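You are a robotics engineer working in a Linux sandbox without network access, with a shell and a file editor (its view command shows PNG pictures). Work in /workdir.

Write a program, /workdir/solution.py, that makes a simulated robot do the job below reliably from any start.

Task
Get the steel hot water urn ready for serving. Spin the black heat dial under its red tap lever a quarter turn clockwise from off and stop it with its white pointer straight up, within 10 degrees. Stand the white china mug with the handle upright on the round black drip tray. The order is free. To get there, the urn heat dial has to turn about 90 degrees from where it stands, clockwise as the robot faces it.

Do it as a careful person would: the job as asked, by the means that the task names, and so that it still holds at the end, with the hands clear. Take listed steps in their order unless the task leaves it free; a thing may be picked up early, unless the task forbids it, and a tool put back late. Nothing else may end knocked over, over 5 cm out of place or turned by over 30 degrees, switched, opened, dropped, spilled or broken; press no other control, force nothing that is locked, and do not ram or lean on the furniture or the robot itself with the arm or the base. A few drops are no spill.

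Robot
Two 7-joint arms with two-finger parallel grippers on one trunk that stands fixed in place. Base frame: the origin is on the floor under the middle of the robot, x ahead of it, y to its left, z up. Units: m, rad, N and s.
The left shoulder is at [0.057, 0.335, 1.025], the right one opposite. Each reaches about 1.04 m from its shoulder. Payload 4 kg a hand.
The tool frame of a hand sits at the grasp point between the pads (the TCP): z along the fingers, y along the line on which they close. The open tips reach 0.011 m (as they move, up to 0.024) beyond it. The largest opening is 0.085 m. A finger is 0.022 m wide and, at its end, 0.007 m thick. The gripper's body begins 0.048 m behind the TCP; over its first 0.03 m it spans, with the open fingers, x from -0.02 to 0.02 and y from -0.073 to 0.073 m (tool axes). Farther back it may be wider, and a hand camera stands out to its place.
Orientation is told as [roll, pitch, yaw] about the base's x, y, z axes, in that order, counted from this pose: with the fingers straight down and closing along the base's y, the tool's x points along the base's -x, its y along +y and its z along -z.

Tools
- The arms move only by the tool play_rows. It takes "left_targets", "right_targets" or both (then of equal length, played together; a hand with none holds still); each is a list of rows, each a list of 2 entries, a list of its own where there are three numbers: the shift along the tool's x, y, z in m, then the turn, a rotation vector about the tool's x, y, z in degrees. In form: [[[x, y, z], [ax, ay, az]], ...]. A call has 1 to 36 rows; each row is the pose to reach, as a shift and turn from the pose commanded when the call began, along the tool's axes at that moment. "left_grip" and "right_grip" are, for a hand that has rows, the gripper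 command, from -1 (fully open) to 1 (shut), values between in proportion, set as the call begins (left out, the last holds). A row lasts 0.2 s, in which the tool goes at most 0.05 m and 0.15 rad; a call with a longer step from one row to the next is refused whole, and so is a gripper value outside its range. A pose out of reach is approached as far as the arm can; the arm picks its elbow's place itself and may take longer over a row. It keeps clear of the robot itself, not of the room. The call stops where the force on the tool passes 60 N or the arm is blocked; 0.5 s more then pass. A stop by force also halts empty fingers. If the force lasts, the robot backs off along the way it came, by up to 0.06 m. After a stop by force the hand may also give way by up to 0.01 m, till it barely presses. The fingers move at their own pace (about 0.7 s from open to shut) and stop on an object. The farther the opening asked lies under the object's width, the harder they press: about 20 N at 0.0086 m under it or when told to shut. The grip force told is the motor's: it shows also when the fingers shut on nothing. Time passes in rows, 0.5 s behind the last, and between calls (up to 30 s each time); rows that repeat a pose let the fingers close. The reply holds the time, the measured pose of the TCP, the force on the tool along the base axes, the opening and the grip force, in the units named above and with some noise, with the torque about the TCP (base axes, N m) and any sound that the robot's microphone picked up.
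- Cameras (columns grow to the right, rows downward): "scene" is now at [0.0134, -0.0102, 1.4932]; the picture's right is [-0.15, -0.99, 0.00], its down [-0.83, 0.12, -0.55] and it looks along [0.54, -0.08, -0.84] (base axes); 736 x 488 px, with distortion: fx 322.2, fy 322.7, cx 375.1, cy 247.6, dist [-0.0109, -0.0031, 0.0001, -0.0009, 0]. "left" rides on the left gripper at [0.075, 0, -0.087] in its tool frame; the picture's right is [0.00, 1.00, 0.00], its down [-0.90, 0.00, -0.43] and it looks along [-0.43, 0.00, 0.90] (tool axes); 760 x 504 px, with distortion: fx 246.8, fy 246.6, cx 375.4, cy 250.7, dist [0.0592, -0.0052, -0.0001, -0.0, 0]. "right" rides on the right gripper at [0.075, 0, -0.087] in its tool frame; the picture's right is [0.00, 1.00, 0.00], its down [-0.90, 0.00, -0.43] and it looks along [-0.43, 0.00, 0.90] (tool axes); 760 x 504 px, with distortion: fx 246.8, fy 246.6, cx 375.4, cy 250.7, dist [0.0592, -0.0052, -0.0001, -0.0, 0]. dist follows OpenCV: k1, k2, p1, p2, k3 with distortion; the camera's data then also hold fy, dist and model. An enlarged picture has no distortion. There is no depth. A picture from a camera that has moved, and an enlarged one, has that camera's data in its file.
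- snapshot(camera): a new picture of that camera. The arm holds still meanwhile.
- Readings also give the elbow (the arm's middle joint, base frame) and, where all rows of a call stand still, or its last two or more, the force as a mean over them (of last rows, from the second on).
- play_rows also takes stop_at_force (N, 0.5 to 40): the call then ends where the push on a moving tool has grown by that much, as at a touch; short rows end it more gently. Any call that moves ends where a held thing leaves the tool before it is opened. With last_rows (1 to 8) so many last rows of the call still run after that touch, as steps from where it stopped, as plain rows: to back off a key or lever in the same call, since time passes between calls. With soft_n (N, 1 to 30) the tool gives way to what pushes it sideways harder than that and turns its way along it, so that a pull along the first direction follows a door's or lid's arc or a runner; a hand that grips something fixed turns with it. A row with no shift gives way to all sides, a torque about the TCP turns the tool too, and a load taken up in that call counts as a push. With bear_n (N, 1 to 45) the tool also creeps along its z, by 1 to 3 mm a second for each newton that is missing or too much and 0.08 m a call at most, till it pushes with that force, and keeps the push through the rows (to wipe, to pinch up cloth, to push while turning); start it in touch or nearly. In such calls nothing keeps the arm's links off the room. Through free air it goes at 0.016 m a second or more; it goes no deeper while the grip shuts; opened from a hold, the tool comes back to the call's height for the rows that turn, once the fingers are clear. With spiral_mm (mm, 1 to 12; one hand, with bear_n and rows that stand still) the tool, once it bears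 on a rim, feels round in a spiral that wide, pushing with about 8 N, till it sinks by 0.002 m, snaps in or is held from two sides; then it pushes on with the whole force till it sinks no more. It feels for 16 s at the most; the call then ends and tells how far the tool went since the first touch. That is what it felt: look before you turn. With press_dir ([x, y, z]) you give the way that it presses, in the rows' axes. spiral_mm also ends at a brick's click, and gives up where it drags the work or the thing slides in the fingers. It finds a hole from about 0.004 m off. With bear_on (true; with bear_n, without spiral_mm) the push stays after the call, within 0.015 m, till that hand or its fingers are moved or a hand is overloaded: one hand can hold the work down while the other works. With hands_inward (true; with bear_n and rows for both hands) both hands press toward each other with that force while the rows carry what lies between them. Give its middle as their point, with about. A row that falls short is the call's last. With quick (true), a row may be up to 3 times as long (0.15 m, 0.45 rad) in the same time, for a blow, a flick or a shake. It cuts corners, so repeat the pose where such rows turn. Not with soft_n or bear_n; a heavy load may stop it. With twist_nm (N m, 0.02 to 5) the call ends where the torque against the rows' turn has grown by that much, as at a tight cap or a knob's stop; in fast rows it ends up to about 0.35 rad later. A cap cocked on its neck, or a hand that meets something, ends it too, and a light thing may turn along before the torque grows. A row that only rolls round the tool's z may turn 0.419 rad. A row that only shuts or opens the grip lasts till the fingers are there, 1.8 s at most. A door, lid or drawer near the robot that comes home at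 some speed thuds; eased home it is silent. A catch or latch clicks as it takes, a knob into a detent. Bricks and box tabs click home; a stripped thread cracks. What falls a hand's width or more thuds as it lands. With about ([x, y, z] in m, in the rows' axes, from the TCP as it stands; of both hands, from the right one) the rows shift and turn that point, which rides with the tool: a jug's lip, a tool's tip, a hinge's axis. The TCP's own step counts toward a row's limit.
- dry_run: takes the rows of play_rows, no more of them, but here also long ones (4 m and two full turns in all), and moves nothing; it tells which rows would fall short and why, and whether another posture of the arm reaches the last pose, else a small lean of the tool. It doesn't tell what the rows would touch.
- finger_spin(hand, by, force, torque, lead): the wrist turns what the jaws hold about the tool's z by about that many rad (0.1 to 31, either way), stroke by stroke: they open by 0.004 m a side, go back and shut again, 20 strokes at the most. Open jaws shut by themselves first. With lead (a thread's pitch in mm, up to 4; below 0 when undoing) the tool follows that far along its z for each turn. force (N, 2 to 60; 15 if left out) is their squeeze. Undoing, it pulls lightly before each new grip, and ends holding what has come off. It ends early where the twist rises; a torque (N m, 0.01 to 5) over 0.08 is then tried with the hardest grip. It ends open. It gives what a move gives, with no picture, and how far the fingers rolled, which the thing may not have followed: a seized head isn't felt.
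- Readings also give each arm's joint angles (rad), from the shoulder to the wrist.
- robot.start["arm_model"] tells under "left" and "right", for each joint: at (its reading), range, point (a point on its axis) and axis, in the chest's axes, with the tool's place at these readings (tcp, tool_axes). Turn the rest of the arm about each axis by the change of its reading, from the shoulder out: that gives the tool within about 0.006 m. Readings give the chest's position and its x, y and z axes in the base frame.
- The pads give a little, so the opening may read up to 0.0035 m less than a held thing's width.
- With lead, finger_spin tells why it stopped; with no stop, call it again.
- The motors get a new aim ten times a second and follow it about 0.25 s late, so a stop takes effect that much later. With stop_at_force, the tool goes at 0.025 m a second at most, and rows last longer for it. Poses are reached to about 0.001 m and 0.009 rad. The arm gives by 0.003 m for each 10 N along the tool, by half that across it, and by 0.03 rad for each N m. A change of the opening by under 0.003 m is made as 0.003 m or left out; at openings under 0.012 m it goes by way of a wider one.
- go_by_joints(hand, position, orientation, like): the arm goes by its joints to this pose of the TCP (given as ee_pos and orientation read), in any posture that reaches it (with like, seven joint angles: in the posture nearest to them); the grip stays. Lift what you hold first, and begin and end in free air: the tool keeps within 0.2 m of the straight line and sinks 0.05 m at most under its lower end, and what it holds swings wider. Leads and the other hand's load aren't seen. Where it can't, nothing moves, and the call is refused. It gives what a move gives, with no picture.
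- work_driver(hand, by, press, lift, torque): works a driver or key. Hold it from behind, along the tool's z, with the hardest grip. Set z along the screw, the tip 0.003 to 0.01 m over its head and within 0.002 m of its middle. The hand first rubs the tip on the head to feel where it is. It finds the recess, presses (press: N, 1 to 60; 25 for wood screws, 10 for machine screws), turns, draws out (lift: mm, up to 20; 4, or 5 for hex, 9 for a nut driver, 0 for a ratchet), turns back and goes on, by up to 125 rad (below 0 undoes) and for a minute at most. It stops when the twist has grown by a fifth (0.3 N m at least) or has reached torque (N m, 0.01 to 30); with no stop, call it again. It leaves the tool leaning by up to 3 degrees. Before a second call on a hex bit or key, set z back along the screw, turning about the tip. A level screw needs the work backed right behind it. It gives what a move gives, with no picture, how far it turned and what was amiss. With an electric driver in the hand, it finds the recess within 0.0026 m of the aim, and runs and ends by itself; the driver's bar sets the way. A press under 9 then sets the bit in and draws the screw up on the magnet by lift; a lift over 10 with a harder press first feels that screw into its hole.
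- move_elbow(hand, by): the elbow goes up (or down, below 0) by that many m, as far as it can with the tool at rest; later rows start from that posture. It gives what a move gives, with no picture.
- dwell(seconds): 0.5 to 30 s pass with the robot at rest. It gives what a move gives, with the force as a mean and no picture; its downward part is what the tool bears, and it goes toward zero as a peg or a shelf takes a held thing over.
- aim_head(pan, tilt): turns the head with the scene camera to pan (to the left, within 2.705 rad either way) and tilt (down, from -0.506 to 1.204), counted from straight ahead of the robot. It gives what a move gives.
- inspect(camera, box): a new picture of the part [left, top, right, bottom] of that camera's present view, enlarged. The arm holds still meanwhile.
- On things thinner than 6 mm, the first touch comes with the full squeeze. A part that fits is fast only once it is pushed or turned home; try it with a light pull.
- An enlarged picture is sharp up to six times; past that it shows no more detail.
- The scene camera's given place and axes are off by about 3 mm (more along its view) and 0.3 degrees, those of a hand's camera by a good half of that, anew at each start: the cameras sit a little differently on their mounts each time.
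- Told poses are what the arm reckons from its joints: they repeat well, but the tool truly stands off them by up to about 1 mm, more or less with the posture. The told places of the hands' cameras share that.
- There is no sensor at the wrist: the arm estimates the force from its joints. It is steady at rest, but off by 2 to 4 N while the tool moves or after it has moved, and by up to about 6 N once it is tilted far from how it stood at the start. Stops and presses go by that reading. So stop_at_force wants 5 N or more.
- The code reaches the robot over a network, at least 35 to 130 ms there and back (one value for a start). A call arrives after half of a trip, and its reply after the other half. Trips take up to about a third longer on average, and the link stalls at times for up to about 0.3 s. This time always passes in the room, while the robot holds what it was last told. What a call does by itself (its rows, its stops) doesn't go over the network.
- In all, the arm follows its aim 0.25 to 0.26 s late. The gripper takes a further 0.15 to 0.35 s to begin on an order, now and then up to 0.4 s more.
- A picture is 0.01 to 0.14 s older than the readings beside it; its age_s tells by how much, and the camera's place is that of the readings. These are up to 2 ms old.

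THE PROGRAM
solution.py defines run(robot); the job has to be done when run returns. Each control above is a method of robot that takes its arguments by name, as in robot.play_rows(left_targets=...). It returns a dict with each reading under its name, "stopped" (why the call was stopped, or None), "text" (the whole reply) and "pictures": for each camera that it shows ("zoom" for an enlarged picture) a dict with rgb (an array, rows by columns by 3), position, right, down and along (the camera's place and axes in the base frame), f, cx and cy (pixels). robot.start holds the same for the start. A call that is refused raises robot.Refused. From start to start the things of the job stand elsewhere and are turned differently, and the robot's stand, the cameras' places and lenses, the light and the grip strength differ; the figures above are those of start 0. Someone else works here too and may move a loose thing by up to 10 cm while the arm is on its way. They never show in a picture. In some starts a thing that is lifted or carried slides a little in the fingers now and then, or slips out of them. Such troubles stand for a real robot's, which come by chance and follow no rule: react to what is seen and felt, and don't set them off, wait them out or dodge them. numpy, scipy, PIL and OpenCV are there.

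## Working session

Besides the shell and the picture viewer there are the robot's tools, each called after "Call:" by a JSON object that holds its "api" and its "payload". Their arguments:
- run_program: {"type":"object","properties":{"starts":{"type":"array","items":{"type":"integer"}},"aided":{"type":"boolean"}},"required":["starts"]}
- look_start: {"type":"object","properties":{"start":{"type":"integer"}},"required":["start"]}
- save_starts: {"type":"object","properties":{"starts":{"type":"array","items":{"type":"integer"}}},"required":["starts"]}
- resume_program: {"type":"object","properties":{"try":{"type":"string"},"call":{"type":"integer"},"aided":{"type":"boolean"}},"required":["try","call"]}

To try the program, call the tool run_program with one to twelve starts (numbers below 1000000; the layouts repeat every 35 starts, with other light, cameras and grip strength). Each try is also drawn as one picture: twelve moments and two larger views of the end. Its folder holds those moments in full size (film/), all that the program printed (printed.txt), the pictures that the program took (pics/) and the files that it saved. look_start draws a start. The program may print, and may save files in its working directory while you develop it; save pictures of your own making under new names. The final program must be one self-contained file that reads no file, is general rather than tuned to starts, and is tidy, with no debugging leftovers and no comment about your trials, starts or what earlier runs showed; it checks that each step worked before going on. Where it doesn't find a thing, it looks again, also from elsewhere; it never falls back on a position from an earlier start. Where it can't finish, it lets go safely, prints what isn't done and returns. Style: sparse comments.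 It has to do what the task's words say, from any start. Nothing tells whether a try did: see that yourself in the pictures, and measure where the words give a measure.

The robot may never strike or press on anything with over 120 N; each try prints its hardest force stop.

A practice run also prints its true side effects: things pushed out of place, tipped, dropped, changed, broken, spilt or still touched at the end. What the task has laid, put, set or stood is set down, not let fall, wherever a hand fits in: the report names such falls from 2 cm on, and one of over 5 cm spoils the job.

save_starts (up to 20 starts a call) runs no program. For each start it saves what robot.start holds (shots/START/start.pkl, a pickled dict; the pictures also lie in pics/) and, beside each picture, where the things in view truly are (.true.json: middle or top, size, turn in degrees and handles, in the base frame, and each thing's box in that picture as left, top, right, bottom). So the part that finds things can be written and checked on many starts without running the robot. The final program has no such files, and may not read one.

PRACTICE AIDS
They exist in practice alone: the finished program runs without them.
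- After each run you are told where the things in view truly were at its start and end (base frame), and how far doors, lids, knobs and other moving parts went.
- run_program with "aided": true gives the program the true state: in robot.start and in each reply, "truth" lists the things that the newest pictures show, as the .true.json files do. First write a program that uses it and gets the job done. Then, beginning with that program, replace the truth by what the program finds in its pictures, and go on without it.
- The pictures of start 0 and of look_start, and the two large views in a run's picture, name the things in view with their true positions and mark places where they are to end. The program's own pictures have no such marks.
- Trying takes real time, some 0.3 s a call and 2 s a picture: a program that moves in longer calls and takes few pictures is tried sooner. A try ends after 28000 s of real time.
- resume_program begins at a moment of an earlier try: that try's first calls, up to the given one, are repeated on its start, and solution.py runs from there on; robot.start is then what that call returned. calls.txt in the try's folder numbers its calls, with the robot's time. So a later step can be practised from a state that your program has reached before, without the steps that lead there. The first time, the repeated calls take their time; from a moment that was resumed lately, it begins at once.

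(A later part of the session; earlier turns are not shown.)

```bash
mkdir -p /workdir/dev; cd /workdir; cat > dev/kin.py <<'E'
import numpy as np, cv2
from scipy.spatial.transform import Rotation as Rot
R0=np.diag([-1.,1.,-1.])
def rpy2R(o): return Rot.from_euler('xyz',o).as_matrix()@R0
def R2rpy(R): return Rot.from_matrix(R@R0).as_euler('xyz')
def unit(v): v=np.asarray(v,float); return v/np.linalg.norm(v)
def rot(ax,a): return cv2.Rodrigues(unit(ax)*float(a))[0]
def frame(z,x):
    z=unit(z); x=unit(np.asarray(x,float)-z*np.dot(x,z)); return np.column_stack([x,np.cross(z,x),z])
def hdir(yaw,pitch=0): return np.array([np.cos(yaw)*np.cos(pitch),np.sin(yaw)*np.cos(pitch),-np.sin(pitch)])
class Arm:
    def __init__(s,start,hand):
        m=start['arm_model'][hand]; C=np.array(start['chest axes']).T; c=np.array(start['chest position'])
        s.q0=np.array(m['at']); s.lo,s.hi=np.array(m['range']).T
        s.pt=np.array(m['point'])@C.T+c; s.ax=np.array([unit(a) for a in m['axis']])@C.T
        s.tcp=C@np.array(m['tcp'])+c; s.R=C@np.array(m['tool_axes']).T
    def fk(s,q):
        R=np.eye(3); t=np.zeros(3); P=[];A=[]
        for i in range(7):
            P.append(R@s.pt[i]+t); A.append(R@s.ax[i])
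            r=cv2.Rodrigues(s.ax[i]*(q[i]-s.q0[i]))[0]
            t=t+R@(s.pt[i]-r@s.pt[i]); R=R@r
        return R@s.tcp+t,R@s.R,np.array(P),np.array(A)
    def ik(s,p,R,q,n=60,margin=0.05):
        q=np.array(q,float)
        for _ in range(n):
            pp,RR,P,A=s.fk(q)
            e=np.r_[p-pp,0.3*cv2.Rodrigues(R@RR.T)[0].ravel()]
            if np.linalg.norm(e)<2e-4: return q,True
            J=np.vstack([np.cross(A,pp-P).T,0.3*A.T])
            dq=J.T@np.linalg.solve(J@J.T+1e-4*np.eye(6),e)
            dq*=min(1,0.4/np.abs(dq).max())
            q=np.clip(q+dq,s.lo+margin,s.hi-margin)
        return q,False
def pose(r,h): return np.array(r[h+'_ee_pos']),rpy2R(r[h+'_orientation'])
def rows_to(p0,R0_,p1,R1,ds=0.04,da=0.13):
    d=R0_.T@(p1-p0); w=Rot.from_matrix(R0_.T@R1).as_rotvec()
    n=int(max(1,np.ceil(np.linalg.norm(d)/ds),np.ceil(np.linalg.norm(w)/da)))
    return [[list(map(float,d*k/n)),list(map(float,np.degrees(w)*k/n))] for k in range(1,n+1)]
E
cat > solution.py <<'E'
import sys; sys.path.insert(0,'/workdir/dev')
from kin import *
import pickle
def run(robot):
    r=robot.start
    T={t['name']:t for t in r['truth']} if isinstance(r['truth'],list) else r['truth']
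    print(T.keys())
    d=np.array(T['urn heat dial']['centre']); ax=unit(T['urn heat dial']['axis']); yaw=np.arctan2(ax[1],ax[0])
    log=[]
    def go(h,p,R,**k):
        nonlocal r
        rows=rows_to(*pose(r,h),p,R)
        print(len(rows))
        r=robot.play_rows(**{h+'_targets':rows},**k); print(r['text'], list(r['pictures']))
    p,R=pose(r,'right')
    go('right',np.array([0.45,-0.2,1.0]),R@rot([0,0,1],-1.5))
    R=frame(hdir(yaw,np.radians(30)),[0,0,1])
    go('right',d-ax*0.22+[0,0,0.10],R)
    log.append(robot.snapshot(camera='right'))
    R=frame(hdir(yaw,np.radians(5)),[0,0,1])
    go('right',d-ax*0.12+[0,0,0.03],R)
    log.append(robot.snapshot(camera='right'))
    log.append(robot.inspect(camera='right',box=[280,150,480,350]))
    log.append(robot.aim_head(pan=0,tilt=0.8))
    log.append(robot.snapshot(camera='scene'))
    log.append(robot.inspect(camera='scene',box=[300,130,500,330]))
    log.append(robot.snapshot(camera='left'))
    # side view with left
    R=frame(hdir(yaw-np.pi/2,np.radians(35)),[0,0,1])
    p,R_=pose(r,'left')
    go('left',np.array([0.5,0.35,1.0]),R_@rot([0,0,1],-1.0))
    side=np.array([-ax[1],ax[0],0])
    go('left',d-ax*0.14+side*0.16+[0,0,0.10],R)
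    log.append(robot.snapshot(camera='left'))
    log.append(robot.inspect(camera='left',box=[100,60,400,360]))
    log.append(robot.inspect(camera='left',box=[350,60,700,360]))
    pickle.dump(log,open('log.pkl','wb'))
E
```

```text
(no output)
```

Call:
{"api": "run_program", "payload": {"starts": [0], "aided": true}}

```text
start 0: the program ran to its end; ended at 11 s after 15 calls; force stops 0; side effects: none; picture: runs/003_start0/film.png
truly, at the start (base frame, m): urn heat dial middle [0.771, -0.02, 0.768], turned to 0.0 degrees (shut 0.0, open 180.0); mug middle [0.664, 0.295, 0.757], turned -137.0 degrees; urn drip grid top [0.628, 0.009, 0.728], turned 160.0 degrees; urn tap lever middle [0.739, -0.031, 0.908], turned to 0.0 degrees (shut 0.0, open 60.0); drip tray middle [0.622, 0.014, 0.719], turned -135.0 degrees; urn cord middle [0.794, -0.245, 0.618]; urn lid middle [0.907, 0.03, 1.071], turned -70.0 degrees; urn plug middle [0.734, -0.38, 0.62], turned -135.0 degrees
truly, at the end (base frame, m): urn heat dial middle [0.771, -0.02, 0.768], turned to 0.0 degrees (shut 0.0, open 180.0); mug middle [0.664, 0.295, 0.757], turned -137.0 degrees; urn drip grid top [0.628, 0.009, 0.728], turned 160.0 degrees; drip tray middle [0.622, 0.014, 0.719], turned -135.0 degrees; urn tap lever middle [0.739, -0.031, 0.908], turned to 0.0 degrees (shut 0.0, open 60.0); hot water urn middle [0.879, 0.02, 0.877], turned -70.0 degrees; urn lid middle [0.907, 0.03, 1.071], turned -70.0 degrees
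truly, parts that move: urn heat dial turns from 0 (shut) to 180 (open) degrees: 0 at the start, 0 to 0 on the way, 0 at the end; urn tap lever turns from 0 (shut) to 60 (open) degrees: 0 at the start, 0 to 0 on the way, 0 at the end; thermometer needle turns from -120 (shut) to 120 (open) degrees: -80 at the start, -80 to -80 on the way, -80 at the end
rientation: [0.0, -0.002, -0.001]
left_ft_force: [0.2, -0.4, 0.1]
left_torque: [0.08, -0.02, 0.03]
left_width: 0.0853
left_finger_force: 0.1
left_joint angles: [-0.503, 0.588, -0.911, 1.543, 0.482, 1.246, 2.662]
left_elbow: [0.257, 0.447, 1.378]
right_ee_pos: [0.4542, -0.1952, 0.9942]
right_orientation: [-0.021, 0.005, 1.43]
right_ft_force: [-0.4, 0.5, 0.2]
right_torque: [-0.12, 0.11, -0.14]
right_width: 0.0853
right_finger_force: 0.0
right_joint angles: [-0.321, 1.264, -2.094, 1.656, 1.203, 2.046, 3.068]
right_elbow: [0.4339, -0.47, 1.1572]
right hand out of reach, approached as far as the arm can: row 1 (row 1: joint 6, 7 at its end (1 is at the shoulder); short by 0.015 m and 0.105 rad)
right joints allow a turn about the tool's z of: [6.283, 0.0]
chest position: [0.0, -0.0, 1.0248]
chest axes: [[1.0, 0.0, 0.0], [0.0, 1.0, 0.0], [0.0, 0.0, 1.0]]
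head pan, tilt: [-0.147, 0.991] []
8
clock: 8.1
left_ee_pos: [0.4994, 0.3497, 0.9998]
left_orientation: [-0.003, -0.002, 0.998]
left_ft_force: [0.8, 1.1, 0.3]
left_torque: [-0.17, 0.1, -0.1]
left_width: 0.0853
left_finger_force: 0.1
left_joint angles: [-0.51, 0.435, -0.682, 1.564, 0.284, 1.241, 1.925]
left_elbow: [0.208, 0.4211, 1.4081]
right_ee_pos: [0.4541, -0.1953, 0.9942]
right_orientation: [-0.021, 0.005, 1.43]
right_ft_force: [0.6, 1.1, -0.3]
right_torque: [-0.2, 0.27, -0.15]
right_width: 0.0853
right_finger_force: 0.1
right_joint angles: [-0.321, 1.264, -2.094, 1.656, 1.203, 2.046, 3.068]
right_elbow: [0.4339, -0.47, 1.1572]
left joints allow a turn about the tool's z of: [1.92, -5.411]
chest position: [0.0, -0.0, 1.0248]
chest axes: [[1.0, 0.0, 0.0], [0.0, 1.0, 0.0], [0.0, 0.0, 1.0]]
head pan, tilt: [0.0, 0.799] []
11
clock: 11.0
left_ee_pos: [0.5854, 0.084, 0.8679]
left_orientation: [0.007, 0.96, 1.923]
left_ft_force: [-0.3, -0.6, -1.1]
left_torque: [-0.21, -0.05, -0.19]
left_width: 0.0853
left_finger_force: 0.1
left_joint angles: [-0.588, 1.089, -1.009, 1.862, -0.405, 0.18, 1.71]
left_elbow: [0.364, 0.543, 1.2242]
right_ee_pos: [0.4541, -0.1953, 0.9942]
right_orientation: [-0.021, 0.005, 1.43]
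right_ft_force: [0.1, 1.3, 0.2]
right_torque: [-0.28, 0.21, -0.11]
right_width: 0.0853
right_finger_force: 0.1
right_joint angles: [-0.321, 1.264, -2.094, 1.656, 1.203, 2.044, 3.068]
right_elbow: [0.4339, -0.47, 1.1572]
left joints allow a turn about the tool's z of: [2.967, -5.585]
chest position: [0.0, -0.0, 1.0248]
chest axes: [[1.0, 0.0, 0.0], [0.0, 1.0, 0.0], [0.0, 0.0, 1.0]]
head pan, tilt: [0.0, 0.799] []
```

```bash
cd /workdir; ls runs/003_start0 runs/003_start0/*/; cat runs/003_start0/calls.txt; sed -i "s/R@rot(\[0,0,1\],-1.5)/R@rot([0,0,1],2.2)/; s/R_@rot(\[0,0,1\],-1.0)/R_@rot([0,0,1],-1.0)/" solution.py; sed -i "s/print(r\['text'\], list(r\['pictures'\]))/print(r[h+'_ee_pos'],r[h+'_joint angles'],r['stopped'],[l for l in r['text'].split('\\\\n') if 'reach' in l])/" solution.py; grep print solution.py
```

```text
runs/003_start0:
calls.txt
film
film.png
log.pkl
pics
printed.txt
solution.py

runs/003_start0/film/:
00_0s.png
01_0s.png
02_6s.png
03_6s.png
04_6s.png
05_6s.png
06_6s.png
07_11s.png
08_11s.png
09_11s.png
10_11s.png
11_11s.png

runs/003_start0/pics/:
000_left.json
000_left.png
000_right.json
000_right.png
000_scene.json
000_scene.png
003_right.json
003_right.png
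005_right.json
005_right.png
006_zoom.json
006_zoom.png
009_scene.json
009_scene.png
010_zoom.json
010_zoom.png
011_left.json
011_left.png
015_left.json
015_left.png
016_zoom.json
016_zoom.png
017_zoom.json
017_zoom.png
1 3.0 s play_rows
2 3.7 s play_rows
3 3.8 s snapshot
4 4.5 s play_rows
5 4.6 s snapshot
6 4.6 s inspect
7 5.8 s aim_head
8 5.8 s snapshot
9 5.9 s inspect
10 6.0 s snapshot
11 8.1 s play_rows
12 11.0 s play_rows
13 11.0 s snapshot
14 11.1 s inspect
15 11.2 s inspect
    print(T.keys())
        print(len(rows))
        r=robot.play_rows(**{h+'_targets':rows},**k); print(r[h+'_ee_pos'],r[h+'_joint angles'],r['stopped'],[l for l in r['text'].split('\n') if 'reach' in l])
```

Call:
{"api": "run_program", "payload": {"starts": [0], "aided": true}}

```text
start 0: the program ran to its end; ended at 15 s after 15 calls; force stops 0; side effects: none; picture: runs/004_start0/film.png
truly, at the start (base frame, m): urn heat dial middle [0.771, -0.02, 0.768], turned to 0.0 degrees (shut 0.0, open 180.0); mug middle [0.664, 0.295, 0.757], turned -137.0 degrees; urn drip grid top [0.628, 0.009, 0.728], turned 160.0 degrees; urn tap lever middle [0.739, -0.031, 0.908], turned to 0.0 degrees (shut 0.0, open 60.0); drip tray middle [0.622, 0.014, 0.719], turned -135.0 degrees; urn cord middle [0.794, -0.245, 0.618]; urn lid middle [0.907, 0.03, 1.071], turned -70.0 degrees; urn plug middle [0.734, -0.38, 0.62], turned -135.0 degrees
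truly, at the end (base frame, m): urn heat dial middle [0.771, -0.02, 0.768], turned to 0.0 degrees (shut 0.0, open 180.0); mug middle [0.664, 0.295, 0.757], turned -137.0 degrees; urn drip grid top [0.628, 0.009, 0.728], turned 160.0 degrees; drip tray middle [0.622, 0.014, 0.719], turned -135.0 degrees; urn tap lever middle [0.739, -0.031, 0.908], turned to 0.0 degrees (shut 0.0, open 60.0); hot water urn middle [0.879, 0.02, 0.877], turned -70.0 degrees; urn cord middle [0.794, -0.245, 0.618]; urn lid middle [0.907, 0.03, 1.071], turned -70.0 degrees; urn plug middle [0.734, -0.38, 0.62], turned -135.0 degrees
truly, parts that move: urn heat dial turns from 0 (shut) to 180 (open) degrees: 0 at the start, 0 to 0 on the way, 0 at the end; urn tap lever turns from 0 (shut) to 60 (open) degrees: 0 at the start, 0 to 0 on the way, 0 at the end; thermometer needle turns from -120 (shut) to 120 (open) degrees: -80 at the start, -80 to -80 on the way, -80 at the end
dict_keys(['urn heat dial', 'mug', 'urn drip grid', 'urn tap lever', 'drip tray', 'urn cord', 'urn lid', 'urn plug'])
17
[0.4498, -0.2001, 1.0003] [0.14, 0.3, -0.237, 1.665, 0.075, 1.183, 0.552] None []
10
[0.5642, -0.0954, 0.8682] [0.452, 0.737, -0.082, 2.379, -0.199, -1.028, 0.072] None []
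4
[0.6578, -0.0606, 0.7976] [0.55, 1.312, 0.075, 2.016, -0.178, -1.656, -0.105] None []
8
[0.4994, 0.3501, 0.9998] [-0.51, 0.433, -0.681, 1.564, 0.284, 1.241, 1.922] None []
11
[0.5841, 0.0828, 0.868] [-0.585, 1.086, -1.007, 1.866, -0.407, 0.178, 1.709] None []
```

```bash
cd /workdir; ls runs/004_start0/pics/*.png; cat runs/004_start0/pics/006_zoom.json
```

```text
runs/004_start0/pics/000_left.png
runs/004_start0/pics/000_right.png
runs/004_start0/pics/000_scene.png
runs/004_start0/pics/004_right.png
runs/004_start0/pics/006_right.png
runs/004_start0/pics/007_zoom.png
runs/004_start0/pics/009_scene.png
runs/004_start0/pics/010_zoom.png
runs/004_start0/pics/011_left.png
runs/004_start0/pics/015_left.png
runs/004_start0/pics/016_zoom.png
runs/004_start0/pics/017_zoom.pngcat: runs/004_start0/pics/006_zoom.json: No such file or directory
```

View /workdir/runs/004_start0/film.png

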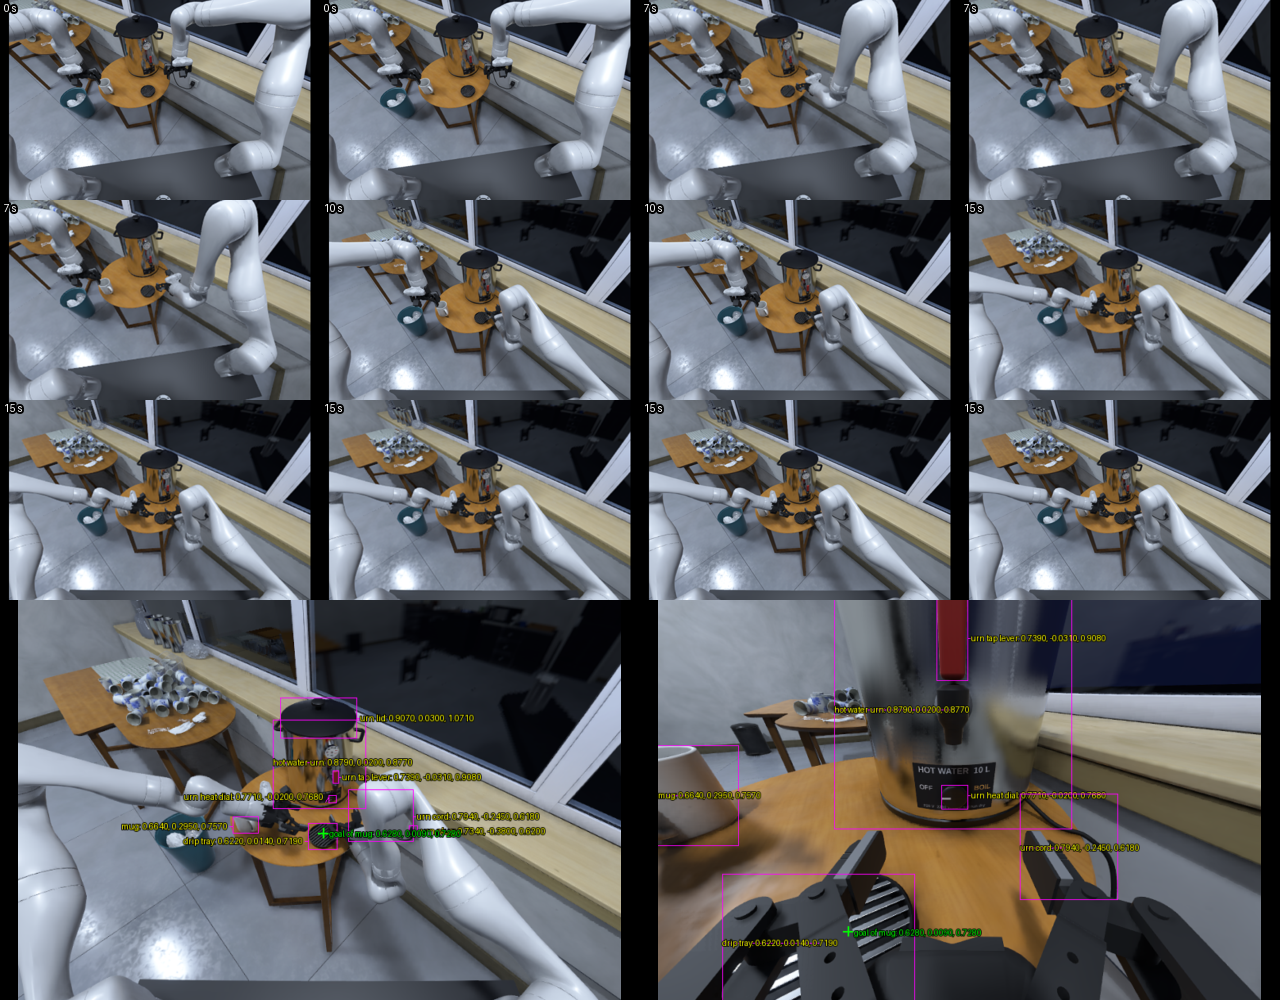

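View /workdir/runs/004_start0/pics/005_right.png

```text
The path /workdir/runs/004_start0/pics/005_right.png does not exist. Please provide a valid path.
```

View /workdir/runs/004_start0/pics/006_zoom.png

```text
The path /workdir/runs/004_start0/pics/006_zoom.png does not exist. Please provide a valid path.
```

View /workdir/runs/004_start0/pics/015_left.png

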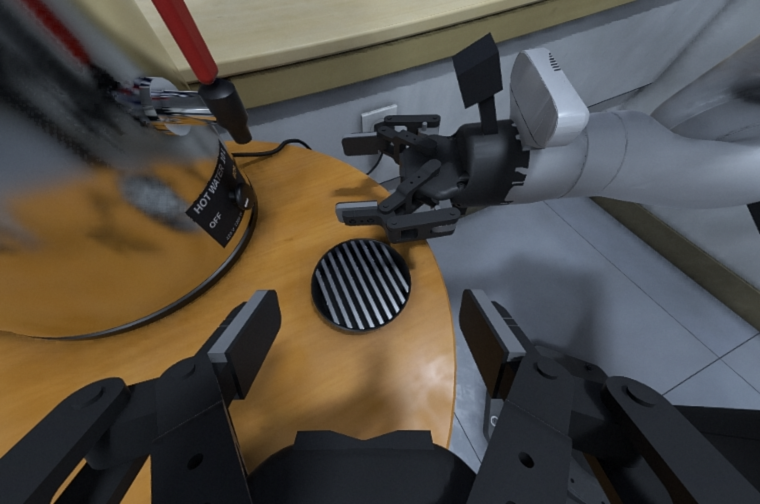

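View /workdir/runs/004_start0/pics/007_zoom.png

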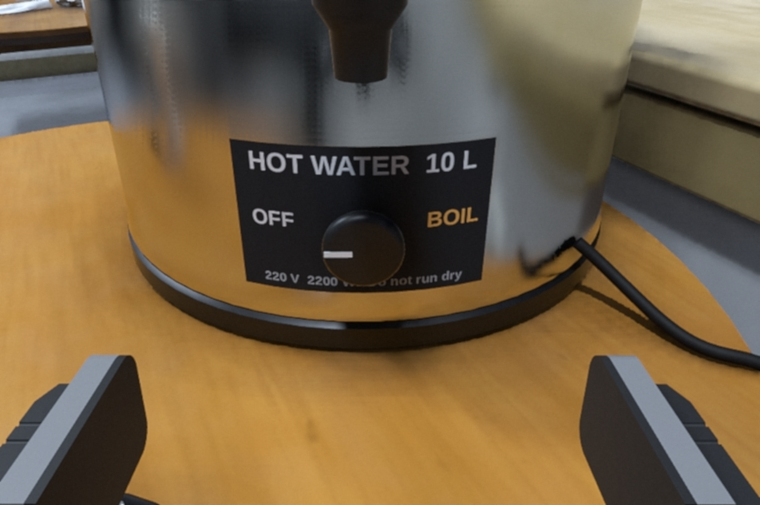

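View /workdir/runs/004_start0/pics/016_zoom.png

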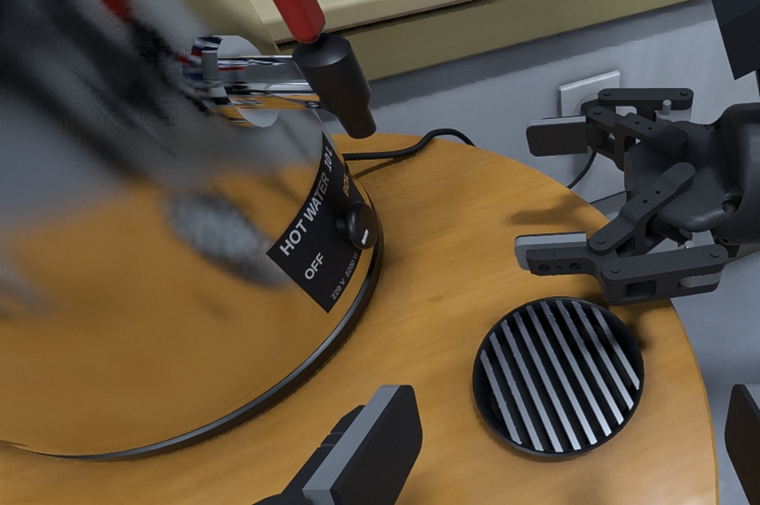

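View /workdir/runs/004_start0/pics/017_zoom.png

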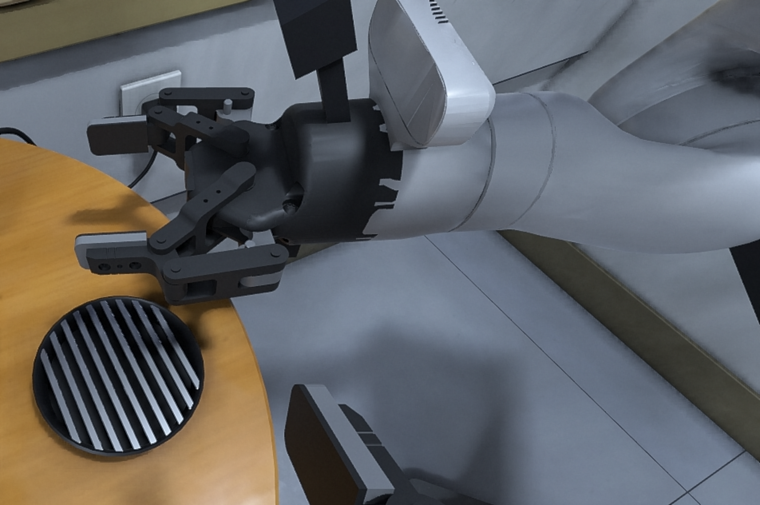

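View /workdir/runs/004_start0/pics/010_zoom.png

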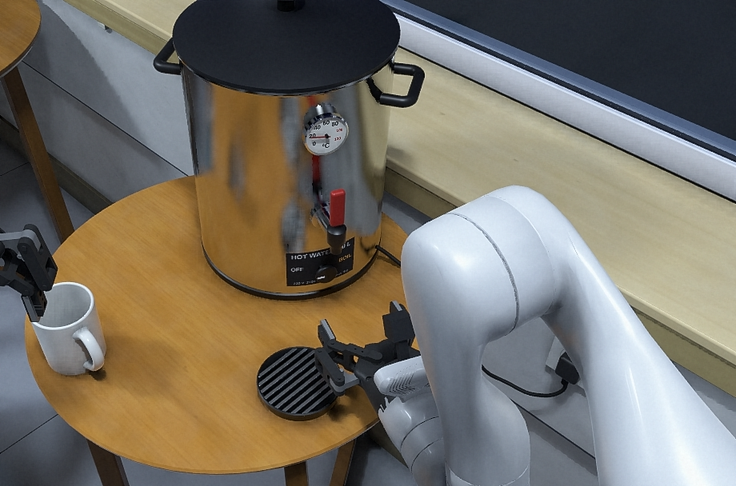

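```bash
cd /workdir/runs/004_start0/pics; cat 007_zoom.json 016_zoom.json 017_zoom.json 010_zoom.json
```

```text
{"position": [0.5821, -0.0873, 0.8789], "right": [0.3381, -0.9411, -0.0002], "down": [-0.475, -0.1705, -0.8634], "along": [0.8125, 0.2921, -0.5046], "f": 627.9, "cx": 368.5, "cy": 253.8, "age_s": 0.123}{"position": [0.5753, 0.1094, 0.9798], "right": [-0.9404, -0.3401, 0.0031], "down": [-0.2978, 0.8189, -0.4906], "along": [0.1643, -0.4623, -0.8714], "f": 425.0, "cx": 582.4, "cy": 318.3, "age_s": 0.128}{"position": [0.5753, 0.1094, 0.9799], "right": [-0.9403, -0.3404, 0.0029], "down": [-0.298, 0.8188, -0.4907], "along": [0.1647, -0.4623, -0.8713], "f": 425.0, "cx": 142.4, "cy": 318.3, "age_s": 0.111}{"position": [0.0247, 0.0, 1.5077], "right": [0.0006, -1.0, 0.0], "down": [-0.7172, -0.0004, -0.6969], "along": [0.6969, 0.0004, -0.7172], "f": 782.1, "cx": 306.9, "cy": 286.1, "age_s": 0.115}
```

```bash
cd /workdir; cat > dev/cam.py <<'E'
import numpy as np, cv2, json
def load(path):
    c=json.load(open(path.replace('.png','.json')))
    c={k:(np.array(v) if isinstance(v,list) else v) for k,v in c.items()}
    c['rgb']=cv2.imread(path)[:,:,::-1].copy(); return c
def K(c): return np.array([[c['f'],0,c['cx']],[0,c.get('fy',c['f']),c['cy']],[0,0,1.]])
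def B(c): return np.array([c['right'],c['down'],c['along']])
def ray(c,uv):
    n=cv2.undistortPoints(np.array(uv,float).reshape(-1,1,2),K(c),np.array(c.get('dist',np.zeros(5)),float)).reshape(-1,2)
    d=np.c_[n,np.ones(len(n))]@B(c); return (d/np.linalg.norm(d,axis=1,keepdims=True)).squeeze()
def proj(c,P):
    q=(np.array(P,float).reshape(-1,3)-c['position'])@B(c).T
    return cv2.projectPoints(q,np.zeros(3),np.zeros(3),K(c),np.array(c.get('dist',np.zeros(5)),float))[0].reshape(-1,2).squeeze()
def tri(obs):
    A=np.zeros((3,3));b=np.zeros(3)
    for c,uv in obs:
        d=ray(c,uv);M=np.eye(3)-np.outer(d,d);A+=M;b+=M@c['position']
    return np.linalg.solve(A,b)
def onplane(c,uv,p,n):
    d=ray(c,uv); n=np.array(n,float); t=((np.array(p)-c['position'])@n)/(d@n); return c['position']+(d.T*t).T
E
cat > dev/t1.py <<'E'
import sys; sys.path.insert(0,'dev')
from cam import *; from kin import *
np.set_printoptions(precision=4,suppress=True)
P='runs/004_start0/pics/'
a,b,c,s=[load(P+n+'.png') for n in('007_zoom','016_zoom','017_zoom','010_zoom')]
L=load(P+'015_left.png')
d=np.array([0.771,-0.02,0.768]); ax=hdir(np.radians(20)); F=np.array([-ax,[-ax[1],ax[0],0],[0,0,1]])
loc=lambda p:(p-d)@F.T
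print('out,left,up')
print('pointer',loc(tri([(a,(338,254.5)),(b,(365,236))])))
for n,uv in dict(po=(324,255),pi=(353,254),l=(321,250),r=(405,248)).items(): print(n,loc(onplane(a,uv,d-ax*0.007,ax)))
print('label TL',loc(tri([(a,(229,139)),(b,(266,252))])),'BL',loc(tri([(a,(246,282)),(b,(329,312))])))
side=F[1]
for n,uv in dict(spoutbot=(364,135),spoutfront_top=(349,42),spoutfront_low=(369,95),dialfront=(368,229),dialback=(356,224)).items(): print(n,loc(onplane(b,uv,d,side)))
for n,uv in dict(levertop=(165,0),leverbot=(210,78)).items(): print(n,loc(onplane(L,uv,d,side)))
print('spout', loc(onplane(a,[(333,76),(388,76),(312,0),(408,0)],d-ax*0.034,ax)))
# gripper
p=np.array([0.6578,-0.0606,0.7976]); R=frame(hdir(np.radians(20),np.radians(5)),[0,0,1])
for n,uv in dict(c1=(490,34),c2=(453,56),c3=(466,107),c4=(501,90),c5=(497,43),vis=(535,48),vis2=(516,55),vis3=(587,115),basetop=(488,122)).items(): print(n,(onplane(L,uv,p,R[:,1])-p)@R)
print(loc(np.array([0.622,0.014,0.729])),loc(np.array([0.907,0.03,1.071])))
# table edge
e=onplane(s,[(26,330),(60,420),(150,460),(250,470),(350,440),(60,245),(150,187),(400,232)],[0,0,.71],[0,0,1]); 
A=np.c_[2*e[:,:2],np.ones(len(e))]; x=np.linalg.lstsq(A,(e[:,:2]**2).sum(1),rcond=None)[0]; print('table',x[:2],np.sqrt(x[2]+x[0]**2+x[1]**2),loc(np.r_[x[:2],.71]))
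e=onplane(b,[(473,375),(558,296),(644,376),(560,452)],[0,0,.729],[0,0,1]);A=np.c_[2*e[:,:2],np.ones(len(e))]; x=np.linalg.lstsq(A,(e[:,:2]**2).sum(1),rcond=None)[0]; print('tray',x[:2],np.sqrt(x[2]+x[0]**2+x[1]**2))
E
python dev/t1.py; python -c "
from PIL import Image
Image.open('runs/004_start0/pics/016_zoom.png').crop((260,130,420,320)).resize((800,950),Image.BICUBIC).save('pics/a.png')"
```

```text
out,left,up
pointer [ 0.0027  0.0102 -0.0021]
po [ 0.007   0.0165 -0.0027]
pi [ 0.007   0.0061 -0.0023]
l [ 0.007   0.0175 -0.0006]
r [ 0.007  -0.0124  0.0001]
label TL [-0.0236  0.0507  0.0325] BL [-0.0228  0.0503 -0.0301]
spoutbot [0.0288 0.     0.0681]
spoutfront_top [0.0425 0.     0.1131]
spoutfront_low [0.0407 0.     0.0896]
dialfront [-0.0003  0.     -0.0033]
dialback [-0.0059  0.      0.0015]
levertop [0.0268 0.     0.1529]
leverbot [0.0281 0.     0.1162]
spout [[ 0.034   0.0101  0.0679]
 [ 0.034  -0.0044  0.0678]
 [ 0.034   0.0147  0.0866]
 [ 0.034  -0.0091  0.0866]]
c1 [ 0.1033 -0.     -0.0977]
c2 [ 0.0947 -0.     -0.0781]
c3 [ 0.0613  0.     -0.0942]
c4 [ 0.0707 -0.     -0.1158]
c5 [ 0.0984 -0.     -0.1034]
vis [ 0.0932 -0.     -0.1274]
vis2 [ 0.0908 -0.     -0.1174]
vis3 [ 0.0442  0.     -0.1871]
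basetop [ 0.0473 -0.     -0.1144]
[ 0.1284  0.0829 -0.039 ] [-0.1449  0.0005  0.303 ]
table [0.7824 0.1065] 0.2826313556428975 [-0.054   0.1149 -0.058 ]
tray [0.6247 0.0146] 0.05362527115141853
```

View /workdir/pics/a.png

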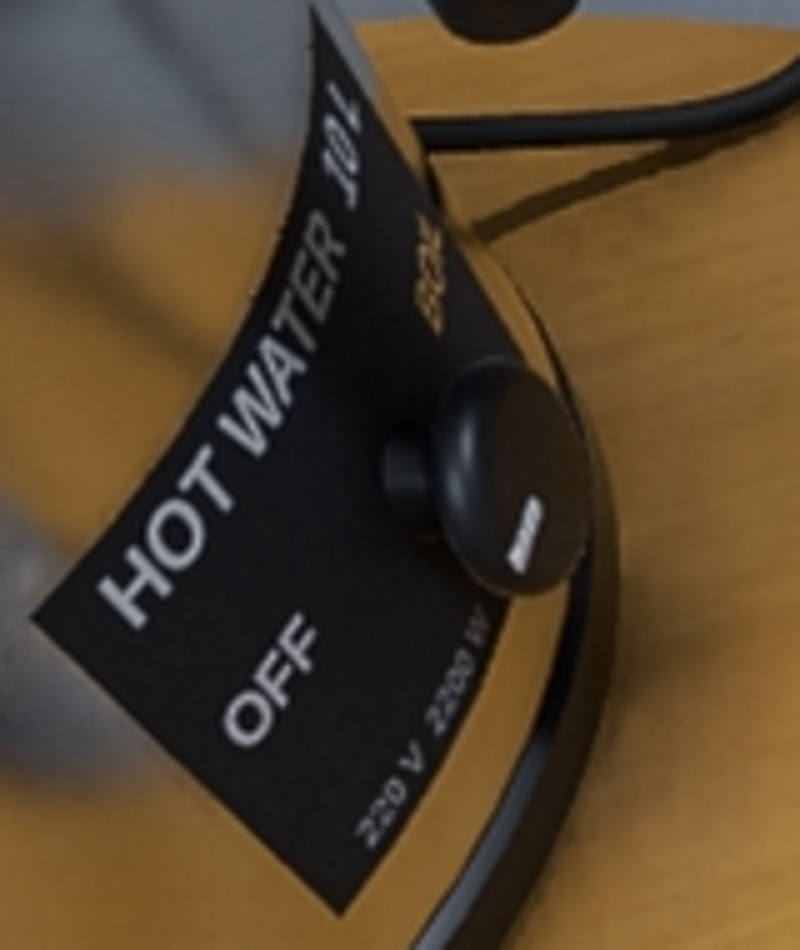

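```bash
cd /workdir; cat > dev/t2.py <<'E'
import sys; sys.path.insert(0,'dev')
from cam import *; from kin import *
import pickle
np.set_printoptions(precision=3,suppress=True)
def truth(s):
    T={}
    for c in ('scene','left','right'):
        for t in json.load(open(f'shots/{s}/pics/000_{c}.true.json'))['things']: T.setdefault(t['name'],t)
    return T
st=pickle.load(open('shots/0/start.pkl','rb'))
c=st['pictures']['scene']
print('plate',onplane(c,[(145,412),(550,351),(617,478)],[0,0,.74],[0,0,1]))
print('mast',onplane(c,[(376,485)],[0,0,.74],[0,0,1]))
for s in (0,1,8,13,32):
    st=pickle.load(open(f'shots/{s}/start.pkl','rb')); T=truth(s)
    d=np.array(T['urn heat dial']['centre']); ax=unit(T['urn heat dial']['axis']); yaw=np.arctan2(ax[1],ax[0])
    for h in('right','left'):
        A=Arm(st,h)
        for psi in ((0,) if s!=1 else (0,10,15,20,25,30)):
          for th in (14,):
            z=hdir(yaw-np.radians(psi),np.radians(th)); R=frame(z,[0,0,1])
            for back in (0.013,0.08):
                p=d-z*back; w=p-0.31*z; az=np.arctan2(w[1]-A.pt[1][1],w[0]-A.pt[1][0])
                best=None
                for q3 in (0,-.8,.8):
                  for q5 in (0,-1.2,1.2):
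                    q,ok=A.ik(p,R,[az*A.ax[0][2],1.1,q3,1.7,q5,-1.2,0])
                    m=np.minimum(q-A.lo,A.hi-q).min()
                    if ok and (best is None or m>best[0]): best=(m,q)
                print(s,h,psi,th,back,'wrist',w,best)
E
python dev/t2.py
```

```text
plate [[ 0.162  0.458  0.74 ]
 [ 0.158 -0.442  0.74 ]
 [-0.091 -0.467  0.74 ]]
mast [-0.03  -0.006  0.74 ]
0 right 0 14 0.013 wrist [ 0.476 -0.127  0.846] (np.float64(0.8595971471778296), array([ 0.227,  1.306, -0.338,  1.671, -0.057, -1.152,  0.346]))
0 right 0 14 0.08 wrist [ 0.415 -0.149  0.862] (np.float64(0.6274629661940487), array([ 0.047,  1.346, -0.59 ,  1.903, -0.008, -1.348,  0.593]))
0 left 0 14 0.013 wrist [ 0.476 -0.127  0.846] (np.float64(0.7772190437949893), array([ 0.838,  1.422,  0.02 ,  1.024, -1.442, -1.12 ,  0.711]))
0 left 0 14 0.08 wrist [ 0.415 -0.149  0.862] (np.float64(0.8473961501770175), array([ 0.941,  1.352,  0.023,  1.16 , -1.498, -1.187,  0.648]))
1 right 0 14 0.013 wrist [ 0.146 -0.428  0.846] None
1 right 0 14 0.08 wrist [ 0.087 -0.4    0.862] None
1 right 10 14 0.013 wrist [ 0.174 -0.38   0.846] None
1 right 10 14 0.08 wrist [ 0.12  -0.343  0.862] None
1 right 15 14 0.013 wrist [ 0.19  -0.358  0.846] None
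1 right 15 14 0.08 wrist [ 0.14  -0.317  0.862] None
1 right 20 14 0.013 wrist [ 0.209 -0.338  0.846] None
1 right 20 14 0.08 wrist [ 0.162 -0.292  0.862] None
1 right 25 14 0.013 wrist [ 0.229 -0.32   0.846] None
1 right 25 14 0.08 wrist [ 0.187 -0.27   0.862] None
1 right 30 14 0.013 wrist [ 0.25  -0.303  0.846] (np.float64(0.06725316332295339), array([-0.061,  1.502, -0.191,  2.463, -1.034, -1.954, -0.568]))
1 right 30 14 0.08 wrist [ 0.213 -0.25   0.862] None
1 left 0 14 0.013 wrist [ 0.146 -0.428  0.846] None
1 left 0 14 0.08 wrist [ 0.087 -0.4    0.862] None
1 left 10 14 0.013 wrist [ 0.174 -0.38   0.846] None
1 left 10 14 0.08 wrist [ 0.12  -0.343  0.862] (np.float64(0.6492075700205233), array([ 1.618,  1.542,  0.481,  0.684, -1.812, -0.68 ,  0.96 ]))
1 left 15 14 0.013 wrist [ 0.19  -0.358  0.846] (np.float64(0.3475035564900048), array([ 1.473,  1.674,  0.559,  0.382, -1.965, -0.557,  1.16 ]))
1 left 15 14 0.08 wrist [ 0.14  -0.317  0.862] (np.float64(0.742593409364972), array([ 1.486,  1.457,  0.113,  0.849, -1.234, -0.76 ,  0.747]))
1 left 20 14 0.013 wrist [ 0.209 -0.338  0.846] (np.float64(0.5408139429102891), array([ 1.525,  1.636,  0.744,  0.576, -1.839, -0.373,  0.865]))
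1 left 20 14 0.08 wrist [ 0.162 -0.292  0.862] (np.float64(0.7875694331460688), array([ 1.422,  1.412,  0.04 ,  0.976, -0.968, -0.756,  0.591]))
1 left 25 14 0.013 wrist [ 0.229 -0.32   0.846] (np.float64(0.6445213578577769), array([ 1.37 ,  1.545,  0.19 ,  0.679, -1.004, -0.505,  0.611]))
1 left 25 14 0.08 wrist [ 0.187 -0.27   0.862] (np.float64(0.8199501776976581), array([ 1.385,  1.379,  0.056,  1.073, -0.756, -0.728,  0.42 ]))
1 left 30 14 0.013 wrist [ 0.25  -0.303  0.846] (np.float64(0.6845351643470776), array([ 1.305,  1.515,  0.088,  0.755, -0.675, -0.51 ,  0.434]))
1 left 30 14 0.08 wrist [ 0.213 -0.25   0.862] (np.float64(0.8423208348321303), array([ 1.343,  1.357,  0.07 ,  1.143, -0.537, -0.717,  0.258]))
8 right 0 14 0.013 wrist [ 0.405 -0.197  0.846] (np.float64(0.5607330494266125), array([-0.061,  1.387, -0.566,  1.97 ,  0.112, -1.391,  0.591]))
8 right 0 14 0.08 wrist [ 0.344 -0.219  0.862] (np.float64(0.34539332446641335), array([-0.123,  1.411, -0.608,  2.185,  0.146, -1.583,  0.676]))
8 left 0 14 0.013 wrist [ 0.405 -0.197  0.846] (np.float64(0.7546416023365687), array([ 0.995,  1.444,  0.017,  0.956, -1.582, -1.223,  0.769]))
8 left 0 14 0.08 wrist [ 0.344 -0.219  0.862] (np.float64(0.797476821295465), array([ 1.232,  1.402,  0.322,  1.056, -1.917, -1.116,  0.772]))
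13 right 0 14 0.013 wrist [ 0.476 -0.268  0.846] (np.float64(0.7200513496345646), array([-0.205,  1.348, -0.5  ,  1.811,  0.273, -1.143,  0.479]))
13 right 0 14 0.08 wrist [ 0.415 -0.29   0.862] (np.float64(0.4972830513813533), array([-0.281,  1.323, -0.513,  2.033,  0.303, -1.297,  0.542]))
13 left 0 14 0.013 wrist [ 0.476 -0.268  0.846] None
13 left 0 14 0.08 wrist [ 0.415 -0.29   0.862] (np.float64(0.1571748033013871), array([ 1.08 ,  1.712,  0.369,  0.192, -2.128, -1.293,  1.301]))
32 right 0 14 0.013 wrist [ 0.511 -0.162  0.846] (np.float64(0.9179743562411113), array([ 0.255,  1.281, -0.153,  1.61 ,  0.012, -1.068,  0.148]))
32 right 0 14 0.08 wrist [ 0.45  -0.184  0.862] (np.float64(0.6852072615795612), array([-0.024,  1.324, -0.543,  1.846,  0.07 , -1.236,  0.54 ]))
32 left 0 14 0.013 wrist [ 0.511 -0.162  0.846] (np.float64(0.6654333437068982), array([ 0.824,  1.534, -0.006,  0.705, -1.517, -1.112,  0.941]))
32 left 0 14 0.08 wrist [ 0.45  -0.184  0.862] (np.float64(0.7570266689683203), array([ 0.924,  1.442,  0.012,  0.889, -1.554, -1.178,  0.842]))
```

```bash
cd /workdir; cat > solution.py <<'E'
import sys; sys.path.insert(0,'/workdir/dev')
from kin import *
import pickle
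np.set_printoptions(precision=4,suppress=True,linewidth=200)
def run(robot):
    r=robot.start
    T={t['name']:t for t in r['truth']}
    d=np.array(T['urn heat dial']['centre']); ax=unit(T['urn heat dial']['axis']); yaw=np.arctan2(ax[1],ax[0])
    mug=np.array(T['mug']['centre']); myaw=np.radians(T['mug']['yaw']); tray=np.array(T['drip tray']['centre'])
    A={h:Arm(r,h) for h in('left','right')}
    def rep(tag,h):
        ex=[l for l in r['text'].split('\n') if not any(l.startswith(k) for k in('clock','left_','right_','chest','head','left joints allow','right joints allow'))]
        print(tag,r['clock'],r[h+'_ee_pos'],r[h+'_joint angles'],'F',r[h+'_ft_force'],'T',r[h+'_torque'],'w',r[h+'_width'],r[h+'_finger_force'],r['stopped'],ex)
    def play(tag,h,rows,grip=None,**k):
        nonlocal r
        if grip is not None: k[h+'_grip']=grip
        r=robot.play_rows(**{h+'_targets':rows},**k); rep(tag,h)
    def go(tag,h,p,R,ds=0.04,**k): play(tag,h,rows_to(*pose(r,h),p,R,ds),**k)
    def gq(tag,h,q):
        nonlocal r
        p,R,_,_=A[h].fk(q)
        r=robot.go_by_joints(hand=h,position=list(p),orientation=list(R2rpy(R)),like=list(map(float,q))); print('  asked',p,np.array(q)); rep(tag,h)
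    def snap(c):
        s=robot.snapshot(camera=c); print('   truth',[(t['name'],t.get('now',t.get('centre')),t.get('tilt')) for t in s['truth'] if t['name'] in('mug','urn heat dial')]); return s
    Z=[[0,0,0],[0,0,0]]
    G=lambda w:float(1-2*w/0.085)
    for h,sg in(('left',1),('right',-1)):
        p,R=pose(r,h); sh=A[h].pt[1]; u=unit((p-sh)*[1,1,0])
        go('retreat',h,np.r_[(sh+0.3*u)[:2],1.03],R)
        gq('park',h,[sg*1.4*A[h].ax[0][2],-0.05,0,1.95,0,1.24,1.5])
    r=robot.aim_head(pan=float(np.arctan2(d[1],d[0])),tilt=0.75)
    snap('scene')
    h='right' if d[0]>0.6 else 'left'; psi=0 if h=='right' else np.radians(22)
    z=hdir(yaw-psi,np.radians(12)); R=frame(z,[0,0,1])
    R1=frame(hdir(yaw-psi,np.radians(25)),[0,0,1]); p1=d-z*0.09+[0,0,0.03]
    w=p1-0.31*R1[:,2]; az=np.arctan2(w[1]-A[h].pt[1][1],w[0]-A[h].pt[1][0])
    q,ok=A[h].ik(p1,R1,[az*A[h].ax[0][2],1.1,0,1.7,0,-1.2,0]); print(ok)
    gq('tuck',h,[np.clip(az,-.7,.7)*A[h].ax[0][2],-0.05,0,1.95,0,1.24,0])
    gq('stage',h,q)
    snap(h)
    for k in range(3):
        Rr=rot(ax,np.radians(-12))
        go('pre',h,d-Rr@z*0.05,Rr@R,grip=G(0.05))
        go('in',h,d-Rr@z*0.014,Rr@R,stop_at_force=10)
        play('still',h,[Z]*3)
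        play('shut',h,[Z]*6,grip=G(0.026))
        snap(h)
        if k==0:
            robot.inspect(camera=h,box=[300,230,460,390]); robot.inspect(camera='scene',box=[280,170,480,330])
        p,Rn=pose(r,h)
        play('turn',h,[[[0,0,0],list(map(float,Rn.T@ax*30*i/8))] for i in (1,2,3,4,5,6,7,8,8,8,8)],about=list(map(float,Rn.T@(d-p))))
        snap(h)
        play('open',h,[Z]*4,grip=G(0.05))
        p,Rn=pose(r,h)
        go('out',h,p-ax*0.04,Rn)
        snap(h)
    go('stage',h,p1,R1); snap(h); robot.inspect(camera=h,box=[300,200,460,360])
    gq('tuck',h,[np.clip(az,-.7,.7)*A[h].ax[0][2],-0.05,0,1.95,0,1.24,0])
    gq('park',h,[(1 if h=='left' else -1)*1.4*A[h].ax[0][2],-0.05,0,1.95,0,1.24,1.5])
    h='left' if h=='right' else 'right'
    az=np.arctan2(mug[1]-A[h].pt[1][1],mug[0]-A[h].pt[1][0])
    R=frame(hdir(az,np.radians(62 if h=='left' else 85)),[0,0,1]); y=R[:,1]*(-1 if R[:,1]@hdir(myaw)>0 else 1)
    g=np.r_[mug[:2],0.805-0.006]+y*0.037
    q,ok=A[h].ik(g+[0,0,0.1],R,[az*A[h].ax[0][2],0.6,0,1.7,0,0.6,0]); print(ok)
    gq('tuck',h,[np.clip(az,-.7,.7)*A[h].ax[0][2],-0.05,0,1.95,0,1.24,0])
    gq('above',h,q); snap(h); snap('scene')
    go('pre',h,g+[0,0,0.04],R,grip=G(0.04)); snap(h)
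    go('down',h,g,R,stop_at_force=8)
    play('still',h,[Z]*3)
    play('shut',h,[Z]*7,grip=1); snap(h)
    go('lift',h,g+[0,0,0.015],R,ds=0.005); play('still',h,[Z]*3); snap(h); robot.inspect(camera='scene',box=[200,150,480,350])
    az2=np.arctan2(tray[1]-A[h].pt[1][1],tray[0]-A[h].pt[1][0]); Rz=rot([0,0,1],az2-az)
    e=np.r_[tray[:2],g[2]+0.032]+Rz@y*0.037
    go('carry',h,e+unit(g-e)*0.13,Rz@R,ds=0.02); snap(h)
    p,_=pose(r,h); go('up',h,np.r_[p[:2],e[2]],Rz@R)
    go('over',h,e,Rz@R,ds=0.02);play('still',h,[Z]*3); snap(h)
    go('set',h,e-[0,0,0.03],Rz@R,ds=0.002,stop_at_force=5); play('still',h,[Z]*3); snap(h)
    play('open',h,[Z]*5,grip=G(0.04))
    go('away',h,e+[0,0,0.1],Rz@R); snap(h); snap('scene')
E
```

```text
(no output)
```

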